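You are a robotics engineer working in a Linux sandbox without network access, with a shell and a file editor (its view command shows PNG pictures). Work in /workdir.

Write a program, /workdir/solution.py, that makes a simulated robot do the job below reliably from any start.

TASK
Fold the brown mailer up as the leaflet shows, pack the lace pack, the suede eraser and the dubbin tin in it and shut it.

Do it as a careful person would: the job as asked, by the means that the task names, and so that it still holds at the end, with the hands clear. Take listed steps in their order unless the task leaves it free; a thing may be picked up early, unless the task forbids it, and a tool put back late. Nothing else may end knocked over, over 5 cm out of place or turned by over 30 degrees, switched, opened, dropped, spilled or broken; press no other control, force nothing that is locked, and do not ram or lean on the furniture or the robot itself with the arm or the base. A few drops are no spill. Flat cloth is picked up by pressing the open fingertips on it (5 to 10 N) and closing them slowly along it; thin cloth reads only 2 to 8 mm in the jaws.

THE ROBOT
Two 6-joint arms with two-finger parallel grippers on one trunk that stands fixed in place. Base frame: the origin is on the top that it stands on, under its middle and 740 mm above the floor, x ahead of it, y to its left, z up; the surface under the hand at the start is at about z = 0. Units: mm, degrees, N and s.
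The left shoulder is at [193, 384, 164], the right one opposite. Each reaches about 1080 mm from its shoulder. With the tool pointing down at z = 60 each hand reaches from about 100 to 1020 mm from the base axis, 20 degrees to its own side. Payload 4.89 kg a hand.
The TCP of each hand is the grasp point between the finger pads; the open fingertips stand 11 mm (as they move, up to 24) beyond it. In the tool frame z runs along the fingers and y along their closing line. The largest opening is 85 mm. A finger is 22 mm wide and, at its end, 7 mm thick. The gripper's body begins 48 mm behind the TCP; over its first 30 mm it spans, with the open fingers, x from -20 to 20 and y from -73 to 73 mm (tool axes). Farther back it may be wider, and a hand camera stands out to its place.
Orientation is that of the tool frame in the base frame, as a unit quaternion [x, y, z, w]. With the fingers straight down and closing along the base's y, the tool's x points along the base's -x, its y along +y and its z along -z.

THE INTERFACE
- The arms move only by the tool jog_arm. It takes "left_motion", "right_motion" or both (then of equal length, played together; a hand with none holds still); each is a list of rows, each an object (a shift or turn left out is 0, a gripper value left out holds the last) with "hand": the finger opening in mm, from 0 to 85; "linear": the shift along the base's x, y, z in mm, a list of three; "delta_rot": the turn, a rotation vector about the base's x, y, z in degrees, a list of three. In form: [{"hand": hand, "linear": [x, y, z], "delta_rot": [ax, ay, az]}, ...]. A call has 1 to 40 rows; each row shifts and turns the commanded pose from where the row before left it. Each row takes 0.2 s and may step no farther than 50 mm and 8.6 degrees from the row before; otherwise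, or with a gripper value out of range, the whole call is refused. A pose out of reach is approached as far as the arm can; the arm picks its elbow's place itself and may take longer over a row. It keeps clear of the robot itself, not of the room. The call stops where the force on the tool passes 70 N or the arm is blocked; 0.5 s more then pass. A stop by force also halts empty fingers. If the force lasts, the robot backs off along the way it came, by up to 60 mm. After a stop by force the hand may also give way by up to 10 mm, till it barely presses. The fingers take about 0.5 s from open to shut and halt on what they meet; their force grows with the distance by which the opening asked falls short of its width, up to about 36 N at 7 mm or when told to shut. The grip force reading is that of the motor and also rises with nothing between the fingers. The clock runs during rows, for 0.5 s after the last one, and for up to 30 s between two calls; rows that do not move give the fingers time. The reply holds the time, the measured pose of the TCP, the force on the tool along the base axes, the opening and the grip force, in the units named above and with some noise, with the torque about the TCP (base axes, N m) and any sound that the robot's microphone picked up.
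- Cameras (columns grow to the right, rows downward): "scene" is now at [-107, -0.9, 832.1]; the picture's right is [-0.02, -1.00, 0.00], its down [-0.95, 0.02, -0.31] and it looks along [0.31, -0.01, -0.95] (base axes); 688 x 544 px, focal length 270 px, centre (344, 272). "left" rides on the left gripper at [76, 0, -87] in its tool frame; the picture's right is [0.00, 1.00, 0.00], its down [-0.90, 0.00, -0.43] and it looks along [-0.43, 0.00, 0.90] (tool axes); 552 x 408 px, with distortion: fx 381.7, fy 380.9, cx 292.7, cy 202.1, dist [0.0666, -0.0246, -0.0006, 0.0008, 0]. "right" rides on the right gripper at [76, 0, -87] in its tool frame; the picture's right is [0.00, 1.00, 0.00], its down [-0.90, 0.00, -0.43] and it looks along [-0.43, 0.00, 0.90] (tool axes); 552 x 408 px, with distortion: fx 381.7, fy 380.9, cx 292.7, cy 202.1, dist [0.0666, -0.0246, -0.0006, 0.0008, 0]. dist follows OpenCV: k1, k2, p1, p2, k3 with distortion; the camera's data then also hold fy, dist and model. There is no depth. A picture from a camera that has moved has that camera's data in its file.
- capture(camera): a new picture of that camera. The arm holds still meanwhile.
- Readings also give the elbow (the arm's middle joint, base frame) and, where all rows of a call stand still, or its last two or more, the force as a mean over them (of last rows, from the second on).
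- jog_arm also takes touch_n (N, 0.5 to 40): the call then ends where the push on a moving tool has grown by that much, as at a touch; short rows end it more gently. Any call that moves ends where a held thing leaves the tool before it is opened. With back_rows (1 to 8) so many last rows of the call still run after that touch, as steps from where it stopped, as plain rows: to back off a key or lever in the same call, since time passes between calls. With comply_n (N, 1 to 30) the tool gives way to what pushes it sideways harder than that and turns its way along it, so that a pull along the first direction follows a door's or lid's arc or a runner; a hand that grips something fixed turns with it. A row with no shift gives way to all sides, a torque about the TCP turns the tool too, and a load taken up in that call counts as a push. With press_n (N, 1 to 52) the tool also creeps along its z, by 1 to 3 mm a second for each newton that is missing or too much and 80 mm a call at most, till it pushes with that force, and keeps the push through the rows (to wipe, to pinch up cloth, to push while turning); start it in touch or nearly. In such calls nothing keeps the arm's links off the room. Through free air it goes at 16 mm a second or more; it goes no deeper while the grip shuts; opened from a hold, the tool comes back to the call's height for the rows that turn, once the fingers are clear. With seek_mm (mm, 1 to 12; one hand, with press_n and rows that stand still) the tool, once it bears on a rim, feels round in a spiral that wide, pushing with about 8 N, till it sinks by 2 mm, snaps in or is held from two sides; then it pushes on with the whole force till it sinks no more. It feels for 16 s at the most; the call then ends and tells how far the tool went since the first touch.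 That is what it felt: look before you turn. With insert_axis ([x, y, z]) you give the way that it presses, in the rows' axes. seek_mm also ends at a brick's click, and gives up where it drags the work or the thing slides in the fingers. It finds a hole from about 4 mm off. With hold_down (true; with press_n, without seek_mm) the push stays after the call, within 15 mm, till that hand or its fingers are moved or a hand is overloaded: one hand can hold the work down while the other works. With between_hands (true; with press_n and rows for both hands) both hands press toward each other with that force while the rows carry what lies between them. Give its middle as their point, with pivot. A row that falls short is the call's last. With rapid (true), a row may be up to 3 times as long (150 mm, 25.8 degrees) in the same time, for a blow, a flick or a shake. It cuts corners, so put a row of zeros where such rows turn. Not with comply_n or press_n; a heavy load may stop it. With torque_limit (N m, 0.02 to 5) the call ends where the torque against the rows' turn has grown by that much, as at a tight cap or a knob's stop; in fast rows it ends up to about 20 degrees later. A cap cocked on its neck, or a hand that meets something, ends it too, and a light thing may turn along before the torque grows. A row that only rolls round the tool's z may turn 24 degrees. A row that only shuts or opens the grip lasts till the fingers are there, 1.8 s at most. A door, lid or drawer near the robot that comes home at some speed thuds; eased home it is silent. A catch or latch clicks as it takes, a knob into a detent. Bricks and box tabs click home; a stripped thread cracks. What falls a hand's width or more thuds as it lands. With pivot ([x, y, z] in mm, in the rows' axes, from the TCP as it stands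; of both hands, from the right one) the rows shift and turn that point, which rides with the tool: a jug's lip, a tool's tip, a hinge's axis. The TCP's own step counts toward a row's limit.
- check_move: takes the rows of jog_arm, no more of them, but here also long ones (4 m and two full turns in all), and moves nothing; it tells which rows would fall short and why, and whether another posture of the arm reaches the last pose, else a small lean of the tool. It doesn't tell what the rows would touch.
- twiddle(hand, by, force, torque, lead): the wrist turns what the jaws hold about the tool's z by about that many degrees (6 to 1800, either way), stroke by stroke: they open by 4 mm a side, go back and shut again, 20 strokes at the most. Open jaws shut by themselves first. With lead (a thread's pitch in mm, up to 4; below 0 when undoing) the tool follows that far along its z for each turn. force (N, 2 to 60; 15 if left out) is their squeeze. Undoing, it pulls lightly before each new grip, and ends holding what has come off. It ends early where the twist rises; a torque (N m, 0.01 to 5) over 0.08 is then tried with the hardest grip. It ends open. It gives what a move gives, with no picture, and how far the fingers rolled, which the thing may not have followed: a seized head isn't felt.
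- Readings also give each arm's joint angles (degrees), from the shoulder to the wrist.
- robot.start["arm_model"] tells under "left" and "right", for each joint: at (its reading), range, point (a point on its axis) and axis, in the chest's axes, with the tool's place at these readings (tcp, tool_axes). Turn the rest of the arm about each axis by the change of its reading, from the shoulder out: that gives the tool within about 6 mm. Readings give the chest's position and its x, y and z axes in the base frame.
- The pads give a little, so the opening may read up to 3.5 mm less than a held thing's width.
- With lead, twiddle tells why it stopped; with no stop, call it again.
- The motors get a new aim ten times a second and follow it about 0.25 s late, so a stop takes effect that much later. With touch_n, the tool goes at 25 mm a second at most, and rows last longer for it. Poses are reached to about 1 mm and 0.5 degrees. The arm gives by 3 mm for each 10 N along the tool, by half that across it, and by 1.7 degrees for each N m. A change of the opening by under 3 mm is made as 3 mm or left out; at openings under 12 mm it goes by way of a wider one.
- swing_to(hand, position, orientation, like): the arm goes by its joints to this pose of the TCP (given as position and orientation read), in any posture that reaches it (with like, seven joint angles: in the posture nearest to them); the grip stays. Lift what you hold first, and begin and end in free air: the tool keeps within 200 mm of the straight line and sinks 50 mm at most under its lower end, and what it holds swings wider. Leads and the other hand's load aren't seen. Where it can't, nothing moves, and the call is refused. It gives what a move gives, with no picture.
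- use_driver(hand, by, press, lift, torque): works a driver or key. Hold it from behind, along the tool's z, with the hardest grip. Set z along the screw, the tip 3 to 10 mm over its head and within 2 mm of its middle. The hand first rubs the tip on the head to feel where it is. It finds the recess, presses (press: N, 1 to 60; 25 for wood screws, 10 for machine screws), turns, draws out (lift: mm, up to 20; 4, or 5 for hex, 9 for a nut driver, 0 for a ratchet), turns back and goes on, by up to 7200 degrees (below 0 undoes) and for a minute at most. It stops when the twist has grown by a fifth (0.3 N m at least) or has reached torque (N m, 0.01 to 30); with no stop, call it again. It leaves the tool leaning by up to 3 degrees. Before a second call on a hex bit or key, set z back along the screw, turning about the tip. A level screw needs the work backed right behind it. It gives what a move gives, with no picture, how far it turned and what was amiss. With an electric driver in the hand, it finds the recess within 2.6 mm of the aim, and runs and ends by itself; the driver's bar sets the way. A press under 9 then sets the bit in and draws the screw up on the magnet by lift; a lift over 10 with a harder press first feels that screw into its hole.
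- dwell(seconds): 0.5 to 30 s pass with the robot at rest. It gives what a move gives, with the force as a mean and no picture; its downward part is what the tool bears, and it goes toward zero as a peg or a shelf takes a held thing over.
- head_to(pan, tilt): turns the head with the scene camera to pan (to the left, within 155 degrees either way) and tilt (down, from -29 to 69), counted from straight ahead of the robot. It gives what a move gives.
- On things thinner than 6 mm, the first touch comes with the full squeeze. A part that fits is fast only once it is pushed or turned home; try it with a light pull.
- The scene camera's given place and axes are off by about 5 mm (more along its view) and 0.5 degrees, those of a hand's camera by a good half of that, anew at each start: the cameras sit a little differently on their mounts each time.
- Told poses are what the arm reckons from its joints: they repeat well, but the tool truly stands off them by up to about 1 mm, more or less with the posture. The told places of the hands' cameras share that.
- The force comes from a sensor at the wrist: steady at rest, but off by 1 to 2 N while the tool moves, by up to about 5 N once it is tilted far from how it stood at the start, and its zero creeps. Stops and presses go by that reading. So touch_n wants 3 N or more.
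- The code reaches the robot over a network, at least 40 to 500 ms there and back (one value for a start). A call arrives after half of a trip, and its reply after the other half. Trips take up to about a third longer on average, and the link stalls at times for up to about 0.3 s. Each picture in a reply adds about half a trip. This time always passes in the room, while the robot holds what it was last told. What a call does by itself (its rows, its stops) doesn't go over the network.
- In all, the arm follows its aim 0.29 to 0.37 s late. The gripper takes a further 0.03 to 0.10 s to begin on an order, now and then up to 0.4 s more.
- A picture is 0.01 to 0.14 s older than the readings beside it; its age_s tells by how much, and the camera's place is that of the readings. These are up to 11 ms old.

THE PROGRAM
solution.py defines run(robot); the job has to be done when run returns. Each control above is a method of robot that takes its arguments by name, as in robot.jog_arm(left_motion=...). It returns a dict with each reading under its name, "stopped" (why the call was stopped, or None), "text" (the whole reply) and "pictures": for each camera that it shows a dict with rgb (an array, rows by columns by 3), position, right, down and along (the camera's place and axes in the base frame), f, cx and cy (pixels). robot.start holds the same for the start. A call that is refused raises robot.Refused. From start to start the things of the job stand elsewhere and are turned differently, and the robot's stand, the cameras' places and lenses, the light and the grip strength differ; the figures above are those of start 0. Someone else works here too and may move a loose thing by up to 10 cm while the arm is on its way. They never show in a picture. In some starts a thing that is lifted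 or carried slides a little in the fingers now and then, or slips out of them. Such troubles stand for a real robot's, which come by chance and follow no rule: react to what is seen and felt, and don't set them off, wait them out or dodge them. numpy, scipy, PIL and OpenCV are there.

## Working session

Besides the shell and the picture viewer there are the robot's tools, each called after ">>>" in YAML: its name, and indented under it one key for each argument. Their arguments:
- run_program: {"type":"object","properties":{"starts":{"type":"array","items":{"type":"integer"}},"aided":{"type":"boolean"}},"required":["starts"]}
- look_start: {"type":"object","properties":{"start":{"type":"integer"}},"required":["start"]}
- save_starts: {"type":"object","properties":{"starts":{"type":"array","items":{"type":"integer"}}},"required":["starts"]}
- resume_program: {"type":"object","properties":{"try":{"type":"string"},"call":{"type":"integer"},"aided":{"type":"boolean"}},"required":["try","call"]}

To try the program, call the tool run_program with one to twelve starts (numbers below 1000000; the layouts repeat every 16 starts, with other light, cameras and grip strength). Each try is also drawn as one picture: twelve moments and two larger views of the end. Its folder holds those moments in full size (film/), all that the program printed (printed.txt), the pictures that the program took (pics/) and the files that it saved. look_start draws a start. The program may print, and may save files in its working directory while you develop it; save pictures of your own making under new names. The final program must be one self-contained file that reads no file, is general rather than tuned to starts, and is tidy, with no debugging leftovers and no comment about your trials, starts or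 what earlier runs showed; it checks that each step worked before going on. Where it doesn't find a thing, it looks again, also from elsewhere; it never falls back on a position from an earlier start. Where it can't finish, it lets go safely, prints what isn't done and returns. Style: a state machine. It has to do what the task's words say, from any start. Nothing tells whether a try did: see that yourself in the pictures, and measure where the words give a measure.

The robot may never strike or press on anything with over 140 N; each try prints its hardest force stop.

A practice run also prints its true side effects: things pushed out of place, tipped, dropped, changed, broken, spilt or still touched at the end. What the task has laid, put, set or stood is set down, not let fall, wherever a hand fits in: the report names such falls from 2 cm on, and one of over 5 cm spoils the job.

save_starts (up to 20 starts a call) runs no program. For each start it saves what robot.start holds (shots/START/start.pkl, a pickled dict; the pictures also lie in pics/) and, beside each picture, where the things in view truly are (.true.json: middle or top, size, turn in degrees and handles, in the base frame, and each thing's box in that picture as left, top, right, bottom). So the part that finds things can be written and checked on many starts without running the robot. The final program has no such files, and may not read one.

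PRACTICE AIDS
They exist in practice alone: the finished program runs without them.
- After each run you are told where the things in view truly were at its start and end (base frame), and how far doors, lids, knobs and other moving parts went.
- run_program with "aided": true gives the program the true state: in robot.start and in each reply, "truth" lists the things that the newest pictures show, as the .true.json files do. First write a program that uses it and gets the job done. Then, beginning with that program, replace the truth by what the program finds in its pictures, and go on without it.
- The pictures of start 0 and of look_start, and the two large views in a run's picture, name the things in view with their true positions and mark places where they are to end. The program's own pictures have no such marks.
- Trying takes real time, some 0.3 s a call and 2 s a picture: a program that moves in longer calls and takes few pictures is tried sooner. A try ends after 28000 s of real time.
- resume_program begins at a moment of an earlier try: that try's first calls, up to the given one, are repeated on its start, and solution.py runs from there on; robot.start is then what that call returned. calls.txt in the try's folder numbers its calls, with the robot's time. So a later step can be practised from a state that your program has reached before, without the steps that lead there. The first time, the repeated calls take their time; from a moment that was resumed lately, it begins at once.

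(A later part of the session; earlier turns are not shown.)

```bash
cd /workdir && ls && ls dev && ls runs | tail -5
```

```text
__pycache__
build.sh
dev
pics
runs
shots
solution.py
start0
tmp
base.py
chk.py
d_rig.py
e1.py
e10.py
e11.py
e12.py
e13.py
e2.py
e3.py
e4.py
e5.py
e6.py
e7.py
e8.py
e9.py
geo.py
kin.py
lay.py
m1_core.py
m2_paths.py
m3_steps.py
mont.py
p1.py
p2.py
p3.py
p4.py
p5.py
p6.py
p7.py
p8.py
t1.py
t10.py
t11.py
t12.py
t13.py
t2.py
t3.py
t4.py
t5.py
t6.py
t7.py
t8.py
t9.py
tools.py
036_start0
037_start0
038_start0
039_start0
040_start0
```

```bash
cd /workdir && cat dev/m1_core.py dev/m2_paths.py
```

```text
"""Fold the mailer, pack the three goods and shut the lid."""
from collections import namedtuple

import cv2
import numpy as np
from scipy.optimize import least_squares
from scipy.spatial.transform import Rotation

X, Y, Z = np.eye(3)
LEFT, RIGHT = -1, 1
HIGH = 290.0


class Failed(Exception):
    """A step did not work and cannot be mended."""


class Slipped(Failed):
    """The fingers lost what they held."""


# ---------------------------------------------------------------- poses

def vec(*values):
    return np.array(values, float)


def unit(v):
    return v / np.linalg.norm(v)


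def cosd(degrees):
    return np.cos(np.radians(degrees))


def sind(degrees):
    return np.sin(np.radians(degrees))


def bearing(azimuth, tilt=90):
    """Unit vector that leans from the vertical by tilt toward an azimuth."""
    return vec(cosd(azimuth) * sind(tilt), sind(azimuth) * sind(tilt), cosd(tilt))


def fingertip(opening):
    """How far the fingertips stand beyond the TCP."""
    return np.interp(opening, [0, 20, 40, 60, 85], [23.8, 23.9, 22.5, 18.9, 10.8])


class Pose(namedtuple('Pose', 'point axes offset opening')):
    """A point of the tool (offset, in tool axes) at a place, with the jaws' opening."""

    @property
    def tcp(self):
        return self.point - self.axes @ self.offset

    def shifted(self, shift):
        return self._replace(point=self.point + shift)

    def at_height(self, z):
        return self.shifted((z - self.point[2]) * Z)

    def turned(self, centre, axis, degrees):
        turn = Rotation.from_rotvec(axis * degrees, degrees=True).as_matrix()
        return self._replace(point=centre + turn @ (self.point - centre), axes=turn @ self.axes)


class Frame:
    """A frame on the table; side LEFT mirrors it, so one stroke serves both sides."""

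    def __init__(self, x, y, yaw, z=0.0, side=RIGHT):
        self.x, self.y, self.yaw, self.z = x, y, yaw, z
        self.origin = vec(x, y, z)
        self.axes = np.column_stack([side * bearing(yaw), bearing(yaw + 90), Z])

    def mirrored(self, side):
        return Frame(self.x, self.y, self.yaw, self.z, side)

    def point(self, u, v, z):
        return self.origin + self.axes @ vec(u, v, z)

    def way(self, u, v, z):
        return self.axes @ vec(u, v, z)

    def local(self, point):
        return (point - self.origin) @ self.axes

    def tool(self, tip, camera, lean=(0, 0), lead=0.0, opening=0.0):
        """Fingertip at tip, wrist leaning (azimuth, tilt), camera toward an azimuth.

        lead moves the reference point along the tool's x, to an edge of the fingertip."""
        z = -self.axes @ bearing(*lean)
        x = self.axes @ bearing(camera)
        x = unit(x - z * (x @ z))
        return Pose(self.point(*tip), np.column_stack([x, np.cross(z, x), z]),
                    vec(lead, 0, fingertip(opening)), opening)

    def against(self, spot, normal, camera, lean=(0, 0), gap=0.0):
        """Shut fingertip beside a spot on a face that has this outward normal."""
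        pose, normal = self.tool(spot, camera, lean), self.way(*normal)
        return pose.shifted(normal * (gap + np.abs(normal @ pose.axes[:, :2]) @ [11, 7]))


BASE = Frame(0, 0, 0)


# ---------------------------------------------------------------- hands

class Hand:
    """One arm, moved along lists of poses."""

    def __init__(self, rig, name):
        self.rig, self.name = rig, name
        self.aim = self.measured()._replace(opening=rig.reading[name + '_opening'])

    def read(self, what):
        return np.array(self.rig.reading[f'{self.name}_{what}'], float)

    def measured(self, like=None):
        """The pose that the arm reports, referred to the same tool point as like."""
        axes = Rotation.from_quat(self.read('orientation')).as_matrix()
        offset, opening = (like.offset, like.opening) if like else (np.zeros(3), 0.0)
        return Pose(self.read('position') + axes @ offset, axes, offset, opening)

    def rows(self, poses, step, turn):
        rows, last = [], self.aim
        for pose in poses:
            start = last.tcp + last.axes @ pose.offset
            spin = Rotation.from_matrix(pose.axes @ last.axes.T).as_rotvec(degrees=True)
            count = int(max(np.linalg.norm(pose.point - start) / step, np.linalg.norm(spin) / turn)) + 1
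            tcp = last.tcp
            for share in np.arange(1, count + 1) / count:
                axes = Rotation.from_rotvec(spin * share, degrees=True).as_matrix() @ last.axes
                reached = start + share * (pose.point - start) - axes @ pose.offset
                opening = last.opening + share * (pose.opening - last.opening)
                rows.append({'linear': (reached - tcp).tolist(), 'delta_rot': (spin / count).tolist(),
                             'hand': float(np.clip(opening, 0, 85))})
                tcp = reached
            last = pose
        return rows

    def jog(self, rows, **options):
        self.rig.reading = self.rig.robot.jog_arm(**{self.name + '_motion': rows}, **options)
        return self.rig.reading['stopped']

    def move(self, *poses, step=40.0, turn=8.0):
        """Follow the poses, step mm a row."""
        rows = self.rows(poses, step, turn)
        for first in range(0, len(rows), 40):
            stopped = self.jog(rows[first:first + 40])
            if stopped:
                self.aim = self.measured(poses[-1])
                raise (Slipped if 'left the tool' in stopped else Failed)(f'{self.name} arm {stopped}')
        self.aim = poses[-1]

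    def leave(self, pose, step=20.0):
        """Draw away from what the fingers touch."""
        try:
            self.fly(pose, step=step)
        except Slipped:
            self.fly(pose, step=step)

    def fly(self, *poses, step=40.0):
        """Move to a pose in free air and check that the arm got there."""
        for _ in range(3):
            self.move(*poses, step=step)
            goal, self.aim = poses[-1], self.measured(poses[-1])
            if np.linalg.norm(self.aim.point - goal.point) < 1.2:
                return
            poses = [goal]
        if np.linalg.norm(self.aim.point - goal.point) > 4:
            raise Failed(f'the {self.name} arm cannot reach {goal.point.round()}')

    def reach(self, *poses):
        """Travel above everything, and come down to the first pose."""
        self.fly(self.aim.at_height(HIGH), poses[0].at_height(HIGH), *poses)

    def park(self):
        """Rise and clear the way for the other hand."""
        y = 240 if self.name == 'left' else -340
        self.leave(self.aim.shifted(20 * Z))
        self.fly(self.aim.at_height(HIGH), BASE.tool((350, y, HIGH), 110 * np.sign(y), opening=self.aim.opening))

    def feel(self, pose, force=3.0, step=1.0):
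        """Move toward the pose till the tool touches; the point reached, or None."""
        touched = self.jog(self.rows([pose], step, 8.0)[:40], touch_n=force)
        self.aim = self.measured(pose)
        return self.aim.point if touched else None

    def bear(self, force):
        """Press down on what the fingertips touch, and keep the push."""
        self.jog([{}] * 6, press_n=force, hold_down=True, insert_axis=[0, 0, -1])
        self.aim = self.measured(self.aim)

    def hold(self, pose, force):
        """Come down on the card and keep it pressed to the table."""
        self.fly(pose.shifted(12 * Z))
        if self.feel(pose.shifted(-8 * Z), 4) is None:
            raise Failed('there is no card to hold')
        self.bear(force)

    def preload(self, way, force):
        """Advance till the fingertip presses on what it touches, squarely and with this force."""
        idle = self.read('wrist_force')
        for _ in range(10):
            lack = (force * way + self.read('wrist_force') - idle) * [1, 1, 0]
            if np.linalg.norm(lack) < 1:
                break
            self.move(self.aim.shifted(unit(lack) * np.clip(0.4 * np.linalg.norm(lack), 0.5, 2.5)), step=1)
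        return self.measured(self.aim).point




# ---------------------------------------------------------------- paths

def pinch_pose(M, opening=0.0, lean=12):
    """Jaws astride the front wall, on the side that M calls right."""
    pose = M.tool((50, -51.5, 42), 0, (0, lean), opening=opening)
    return pose._replace(offset=vec(0, 0, fingertip(0)))


def flap_pose(M, angle, opening=0.0):
    """Jaws astride the tuck flap, with the back wall and the lid standing at this angle."""
    pose = M.tool((35, 51.5, 208), 0, (0, 8), opening=opening)._replace(offset=vec(0, 0, fingertip(0)))
    return pose.turned(M.point(0, 51.5, 1.6), np.cross(M.way(0, 1, 0), Z), angle - 90)


def ear_spot(end, angle, reach, height):
    spot = (85 + reach * cosd(angle) + 1.6 * sind(angle),
            end * (51.5 - reach * sind(angle) + 1.6 * cosd(angle)), height)
    return spot, (sind(angle), end * cosd(angle), 0)


def back_ear_pose(M, angle, reach=34):
    return M.against(*ear_spot(1, angle, reach, 16), -5, (-5, 45))


def front_ear_pose(M, angle):
    return M.against(*ear_spot(-1, angle, 30, 48), 0)


def rolled(M, pose, degrees):
    """The pose, tipped with the box about the crease of M's side wall."""
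    return pose.turned(M.point(88, 0, 1.6), np.cross(Z, M.way(1, 0, 0)), degrees)


def side_pose(M, u, z, lean, opening):
    """Jaws across the side wall, the inner finger's tip at (u, z)."""
    centre = (u + opening / 2 * cosd(lean), -16, z - opening / 2 * sind(lean))
    return M.tool(centre, -90, (0, lean), opening=opening)


SIDE_RAISE = [(256, 34, 0, 0), (243, 46, 0, 0), (221, 80, 8, 0), (168, 108, 25, 40), (118, 122, 35, 85)]
SIDE_ROLL = [(80, 125, 35, 85), (58, 119, 35, 85), (42, 103, 35, 80), (34, 80, 35, 68), (40, 56, 20, 53),
             (56, 36, 5, 35), (59, 21, 0, 32)]


def wing_pose(M, angle):
    spot = (77.5 + 40 * cosd(angle) + 1.6 * sind(angle), 51.5 - 40 * sind(angle) + 1.6 * cosd(angle), 125)
    lean = np.interp(angle, [40, 100], [10, -55]), np.interp(angle, [100, 150], [20, 30])
    return M.against(spot, (sind(angle), cosd(angle), 0), -90, lean)


def on_lid(lid, flap, along, out):
    """(v, z) of a point along the flap from its crease (below 0: along the lid), out from its outside."""
    angle = lid + flap * (along > 0)
    return (vec(51.5, 77.1) + 99.5 * vec(-sind(lid), cosd(lid)) + along * vec(-sind(angle), cosd(angle))
            + (out + 1.6) * vec(cosd(angle), sind(angle)))


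def crease_pose(M, lid, flap, opening=0.0):
    """Jaws on the tuck flap, pointing at its crease."""
    pose = M.tool((30, *on_lid(lid, flap, 30, -1.6)), 0, (-90, lid + flap), opening=opening)
    return pose._replace(offset=vec(0, 0, fingertip(0)))


def jaws_across(M, tip, finger, lean, opening):
    """Jaws across the lid with the front (-1) or the rear (1) finger's tip at (v, z); lean is backward."""
    v, z = tip - finger * opening / 2 * vec(cosd(lean), -sind(lean))
    return M.tool((20, v, z), 0, (90, lean), opening=opening)


def tuck_pose(M, lid):
    """Jaws astride the corner of lid and flap, folding the flap by 120 degrees."""
    return jaws_across(M, on_lid(lid, 120, 36, 0), -1, 30 - lid, 38.8)


def side_hold_pose(M):
    return M.tool((92.3, 10, 78), 0, (0, 25))
```

```bash
cd /workdir && cat dev/m3_steps.py dev/d_rig.py; cat build.sh
```

```text
# ---------------------------------------------------------------- strokes

HOLD_SPOT = (20, -10, 3.2)


def friction_lift(hand, place, start, edge, path):
    """Put the fingertip on the table beside a cut edge, press on the edge, and carry it up."""


def lift_lid(r, B):
    L, R = r.left, r.right; M = B.mirrored(LEFT)
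    hold = B.tool((40, -8, 7), -130, (-130, 18), opening=70)
    R.fly(R.aim._replace(opening=70).at_height(HIGH), hold.at_height(250))
    R.hold(hold, 50); r.log('held', R)
    v0 = 248
    P = lambda u, v, z, lean=0: M.tool((u, v, z), 0, (0, lean), lead=-11)
    L.fly(BASE.tool((330, 400, 280), 180), P(85, v0, 250), P(85, v0, 10))
    z0 = L.feel(P(85, v0, -6))[2]
    L.move(P(85, v0, z0 + .3))
    u0 = M.local(L.feel(P(62, v0, z0 + .3), step=.7))[0]; print(z0, u0)
    L.preload(M.way(-1, 0, 0), 7); u1 = M.local(L.aim.point)[0]; print(u1)
    rad = v0 - 3 - 51.5
    arc = lambda a: P(np.interp(a, [50, 100], [u1, u1 + 1.5]), 54.5 + rad * cosd(a) + 1.3 * sind(a), z0 + 1.6 + rad * sind(a) - 1.3 * cosd(a), np.interp(a, [15, 60], [0, 14]))
    L.move(arc(0), step=2); r.cap(); r.log('pre', L)
    for a in (26, 52, 78, 104):
        L.move(*[arc(q) for q in np.arange(a - 24, a + .1, 2)]); r.log(a, L)
    L.move(*[arc(q) for q in np.arange(102, 49, -2)]); r.log('down', L)
    L.move(L.aim.shifted(M.way(30, 0, 0)), step=5); r.log('free', L, 2)
    L.fly(L.aim.shifted(M.way(80, 0, 0)).at_height(HIGH))


def touch(hand, pose, force=3):
    hand.fly(pose.shifted(10 * Z))
    if hand.feel(pose.shifted(-8 * Z), force) is None:
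        raise Failed('there is no card under the finger')


def drag(r, B, goal):
    R = r.right
    touch(R, B.tool(HOLD_SPOT, 0, (-120, 20)))
    shift = (goal.origin - B.origin) * 1.25
    down = R.aim.shifted(-2 * Z)
    R.move(down, down, down.shifted(shift), step=5); r.log('dragged', R)
    R.leave(R.aim.shifted(12 * Z))


def turn(r, B, yaw):
    side = LEFT if yaw < B.yaw else RIGHT
    pusher, pin = r.hand(side), r.hand(-side)
    spot = lambda y, gap=0: Frame(B.x, B.y, y, side=side).tool((72.5 + gap, 205, 100), 0, (0, 14), lead=-11)
    pusher.fly(pusher.aim.at_height(HIGH), spot(B.yaw, 25).at_height(HIGH))
    hold = B.mirrored(-side).tool((0, 0, 3.2), 0)
    pin.fly(pin.aim.at_height(HIGH), hold.at_height(HIGH))
    pin.hold(hold, 4)
    pusher.fly(spot(B.yaw, 25))
    pusher.move(*[spot(y) for y in np.linspace(B.yaw, yaw, 12)], step=6); r.log('turned', pusher)
    pusher.leave(spot(yaw, 25)); pusher.fly(pusher.aim.at_height(HIGH))
    pin.leave(pin.aim.shifted(30 * Z)); pin.fly(pin.aim.at_height(HIGH))


def hold_panel(r, B, side, force):
    hand = r.hand(side)
    pose = B.mirrored(side).tool((158, 0, 3.2), 20, (20, 28), lead=11)
    hand.fly(hand.aim.at_height(HIGH), pose.at_height(HIGH))
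    hand.hold(pose, force)


def rise(hand):
    hand.leave(hand.aim.shifted(-30 * hand.aim.axes[:, 2]))
    hand.fly(hand.aim.at_height(HIGH))


def crease_back(r, B, force):
    R = r.right
    end = lambda a, cam, tilt: (lambda p: p.shifted(p.axes[:, 2] * 24))(B.against((10, 51.5 + 241 * cosd(a), 1.6 + 241 * sind(a)), (0, 1, 0), cam, (90, tilt)))
    face = lambda a, rad, tilt: B.against((10, 51.5 + rad * cosd(a) + 1.6 * sind(a), 1.6 + rad * sind(a) - 1.6 * cosd(a)), (0, sind(a), -cosd(a)), 70, (90, tilt))
    at = lambda a: face(a, 58, np.interp(a, [75, 100, 150], [45, 33, 0]))
    start = B.tool((10, 280, 112), 0)
    R.fly(start.at_height(HIGH), start)
    R.move(end(40, 0, 0), end(50, 20, 8), end(60, 45, 20), end(72, 70, 34), step=12)
    R.move(face(76, 190, 36), face(82, 150, 36), face(90, 105, 36), *[at(a) for a in np.linspace(100, 144, 12)], step=10); r.log('144', R)
    R.bear(force); R.bear(force); r.log('top', R)
    R.leave(R.aim.shifted(10 * Z))
    R.move(*[at(a) for a in np.linspace(140, 75, 16)], step=8); r.log('back', R, 1)
    R.fly(R.aim.shifted(B.way(0, 40, 30))); R.fly(R.aim.shifted(B.way(0, 20, 230)))


def carry(r, B, goal, hand, lean=0):
    grip = lambda F, opening, up=0: F.tool((0, 51.5, 205 + up), 0 if hand is r.right else 180, opening=opening)._replace(offset=vec(0, 0, 23.8))
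    hand.fly(hand.aim.at_height(HIGH), grip(B, 80).at_height(HIGH), grip(B, 80))
    hand.move(grip(B, 0), step=40); hand.jog([{'hand': 0}] * 3); r.log(('pinched', hand.read('opening')), hand)
    hand.move(grip(B, 0, 8), grip(goal, 0, 8), grip(goal, 0), step=8, turn=3); r.log('carried', hand)
    hand.move(grip(goal, 60)); hand.jog([{}] * 3)
    hand.leave(grip(goal, 60).at_height(HIGH))
    hand.aim = hand.aim._replace(opening=0)


def lift_front(r, B):
    L, R = r.left, r.right; u = -35
    hold = B.tool((35, -18, 3.2), 0, (0, 10), lead=11)
    R.fly(R.aim.at_height(HIGH), hold.at_height(HIGH)); R.hold(hold, 45)
    edge = lambda v, z: B.tool((u, v, z), -90, lead=-11)
    L.fly(edge(-138, HIGH), edge(-138, 10))
    z0 = L.feel(edge(-138, -6))[2]
    def lift(press, first, last):
        L.move(edge(-138, z0 + .4), step=2)
        L.feel(edge(-116, z0 + .4), step=.7)
        v0 = B.local(L.preload(B.way(0, 1, 0), press))[1]; r.log(('pre', z0, v0, B.local(L.aim.point)), L)
        start, rad = L.aim, 76.5 - (B.local(L.aim.point)[1] - v0)
        arc = lambda a: vec(0, -rad * cosd(a) - 1.6 * sind(a), 76.5 * sind(a))
        L.move(*[start.shifted(B.way(*(arc(a) - arc(first)))) for a in np.arange(first, last + 1, 2)], step=4); r.log(last, L)
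    lift(7, 0, 30)
    L.leave(edge(-138, 30), step=6); L.fly(edge(-138, 4)); r.log('let go', L)
    lift(4, 4, 60)
    L.leave(L.aim.shifted(B.way(0, -45, -30)), step=4); r.log('let go', L)
    L.fly(L.aim.at_height(HIGH))


def front_wall(r, B, force):
    R = r.right; u = -30
    edge = lambda a, below: B.tool((u, -51.5 - 75.5 * cosd(a) - 1.6 * sind(a), 76.5 * sind(a) - below), -90, lead=-11)
    R.fly(edge(0, -HIGH).shifted(B.way(0, -6, 0)), edge(0, -8).shifted(B.way(0, -6, 0)))
    face = lambda a, rad=58: B.against((u, -51.5 - rad * cosd(a) - 1.6 * sind(a), 1.6 + rad * sind(a) - 1.6 * cosd(a)), (0, -sind(a), -cosd(a)), -90, (-90, np.interp(a, [110, 150], [0, 10])))
    R.move(*[edge(a, 14) for a in np.arange(18, 75, 4)], face(90), step=6); r.log(90, R)
    R.move(*[face(a) for a in np.linspace(95, 144, 12)], step=8); r.log(144, R)
    R.bear(force); R.bear(force); r.log(('top', B.local(R.aim.point)), R)
    R.leave(R.aim.shifted(10 * Z))
    R.move(*[face(a) for a in np.linspace(140, 90, 12)], edge(70, 14), step=8); r.log('back', R, 1)
    R.fly(R.aim.at_height(HIGH))


def pinch(r, B, side):
    hand, M = r.hand(side), B.mirrored(side)
    pose = pinch_pose(M, 50)
    hand.fly(hand.aim.at_height(HIGH), pose.at_height(HIGH), pose)
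    hand.move(pinch_pose(M)); hand.jog([{'hand': 0}] * 3)
    r.log(('pinched', hand.read('opening')), hand)


def let_go(r, B, side):
    hand, M = r.hand(side), B.mirrored(side)
    hand.move(pinch_pose(M, 40)); hand.jog([{}] * 3)
    hand.park()


def slide(r, B, side, goal):
    hand = r.hand(side)
    there = pinch_pose(goal.mirrored(side))
    hand.move(hand.aim.shifted(2 * Z), there.shifted(2 * Z), there, step=10, turn=3); r.log('slid', hand)
    hand.fly(there)
    return goal


def back_ear(r, B, side, top=135):
    hand, M = r.hand(side), B.mirrored(side)
    start = back_ear_pose(M, -22, 38).shifted(M.way(0, 9, 0))
    out = start.shifted(M.way(70, 0, 50))
    hand.fly(hand.aim.at_height(HIGH), out.at_height(HIGH), out, start); r.log('behind', hand)
    hand.move(*[back_ear_pose(M, a) for a in np.linspace(-20, top, 26)], step=8); r.log(top, hand)
    hand.move(*[back_ear_pose(M, a) for a in np.linspace(top, 40, 14)], step=8); r.log('back', hand, 1)
    hand.fly(hand.aim.shifted(M.way(50, -10, 40))); hand.fly(hand.aim.at_height(HIGH))


def front_ear(r, B, side, top=165):
    hand, M = r.hand(side), B.mirrored(side)
    start = front_ear_pose(M, -45)
    hand.fly(hand.aim.at_height(HIGH), start.at_height(HIGH), start); r.log('behind', hand)
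    hand.move(*[front_ear_pose(M, a) for a in np.linspace(-40, 90, 16)], step=8); r.log(90, hand)
    hand.move(*[front_ear_pose(M, a) for a in np.linspace(95, top, 12)], step=8); r.log(top, hand)
    hand.move(*[front_ear_pose(M, a) for a in np.linspace(top, 75, 12)], step=8); r.log('back', hand, 1)
    hand.park()


def roll(r, B, side, top=60):
    hand, M = r.hand(-side), B.mirrored(side)
    home = hand.aim
    up = lambda a: rolled(M, home, a).shifted(min(a / 5, 1.5) * Z)
    hand.move(*[up(a) for a in np.arange(3, 31, 3)]); r.log('roll 30', hand)
    hand.move(*[up(a) for a in np.arange(33, top + 1, 3)]); r.log('rolled', hand); r.cap()
    hand.move(*[up(a) for a in np.arange(top, -1, -3)]); r.log('rolled back', hand, 1)
    hand.fly(home)


def take_flap(r, B, side, angle):
    hand, M = r.hand(side), B.mirrored(side)
    pose = flap_pose(M, angle, 85)
    hand.reach(pose.shifted(-60 * pose.axes[:, 2]), pose)
    hand.move(flap_pose(M, angle)); hand.jog([{'hand': 0}] * 3); r.log(('pinched', hand.read('opening')), hand)
    hand.move(*[flap_pose(M, a).shifted(2 * Z) for a in np.linspace(angle, 90, 8)]); r.log('upright', hand)
    print(M.local(hand.feel(flap_pose(M, 90).shifted(-8 * Z), 3))); r.log('seated', hand)


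def release(hand, opening):
    hand.jog([{'hand': opening}] * 4); hand.aim = hand.aim._replace(opening=opening)
    hand.park()


def side_wall(r, B, side):
    hand, M = r.hand(side), B.mirrored(side)
    hand.reach(side_pose(M, *SIDE_RAISE[0]))
    for path in (SIDE_RAISE[1:], SIDE_ROLL[:4], SIDE_ROLL[4:]):
        hand.move(*[side_pose(M, *q) for q in path], step=7, turn=4); r.log(path[-1], hand)
    lock(r, B, side)


def lock(r, B, side):
    hand, M = r.hand(side), B.mirrored(side)
    for g in (25, 19, 14, 11, 10, 9, 8, 7):
        goal = side_pose(M, 89.5 - (max(g + 1, 9.5) + g) / 2, 21, 0, g)
        s = hand.jog([dict(row, hand=g) for row in hand.rows([goal], 3, 8)] + [{}] * 3); hand.aim = hand.measured(goal)
        print(g, s and s[:50], hand.read('opening'), hand.read('grasp_force'), hand.read('wrist_force') @ M.axes, tab(r, hand.name))
    hand.jog([{'hand': 22}] * 4); hand.aim = hand.aim._replace(opening=22); print('opened', tab(r, hand.name))
    hand.leave(hand.aim.at_height(100)); print('left', tab(r, hand.name))
    top = M.tool((85, -12, 80), -90)
    hand.fly(top.shifted(12 * Z)); print(hand.feel(top.shifted(-8 * Z), 3), tab(r, hand.name))
    for f in (10, 20, 28):
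        hand.bear(f); print(f, hand.aim.point, tab(r, hand.name))
    hand.park(); r.log('off', hand)


class Counter:
    def __init__(s, robot): s.r, s.n, s.start, s.Refused = robot, 0, robot.start, robot.Refused
    def __getattr__(s, k):
        f = getattr(s.r, k)
        def g(**kw):
            s.n += 1; rep = f(**kw)
            if 'ound' in rep.get('text', '') or 'click' in rep.get('text', ''): print('   TEXT', [l for l in rep['text'].splitlines() if 'ound' in l or 'click' in l])
            return rep
        return g


def truth(rep):
    return {t['name'].replace('brown mailer ', ''): t for t in rep.get('truth') or []}


def angles(rep):
    T = truth(rep); s = ''
    if 'brown mailer' in T: t = T['brown mailer']; s = f"M{t['centre']} y{t['yaw']} t{t['tilt']} | "
    return s + ' '.join(f"{''.join(w[0] for w in n.split()).upper()}={t['now']:.0f}" for n, t in sorted(T.items()) if 'now' in t and 'door' not in n and abs(t['now']) > .7)


class Rig:
    def __init__(s, robot):
        s.robot = Counter(robot); s.reading = robot.start
        if 'left_position' not in s.reading: s.reading = s.robot.dwell(seconds=0.5)
        s.left, s.right = Hand(s, 'left'), Hand(s, 'right'); s.box = BASE

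    def hand(s, side): return s.left if side == LEFT else s.right

    def look(s, c='scene'): s.cap(c); return s.true_box()

    def log(s, tag, hand=None, dw=0):
        if dw: s.reading = s.robot.dwell(seconds=dw)
        f = ('F', hand.read('wrist_force') @ s.box.axes) if hand else ()
        print(f'[{s.robot.n}]', tag, *f, angles(s.reading))

    def cap(s, c='scene'):
        r = s.robot.capture(camera=c); s.reading = dict(s.reading, truth=r.get('truth')); return r['pictures'][c]

    def true_box(s):
        t = truth(s.reading)['brown mailer']; s.box = Frame(t['centre'][0], t['centre'][1], t['yaw']); return s.box


np.set_printoptions(precision=1, suppress=True)


def tab(r, s='left'):
    T = truth(r.reading)
    try: o, t, i = [T[f'{s} {n}']['now'] for n in ('outer wall', 'wall top', 'inner wall')]
    except KeyError: return 'tab?'
    return f"O{o} T{t} I{i} u{88 + 76 * cosd(o) + 6.5 * cosd(o + t) + 76.5 * cosd(o + t + i):.2f} z{1.6 + 76 * sind(o) + 6.5 * sind(o + t) + 76.5 * sind(o + t + i):.2f}"
#!/bin/sh
cd /workdir && cat dev/m1_core.py dev/m2_paths.py dev/m3_steps.py dev/d_rig.py dev/$1.py > solution.py && python3 -m py_compile solution.py
```

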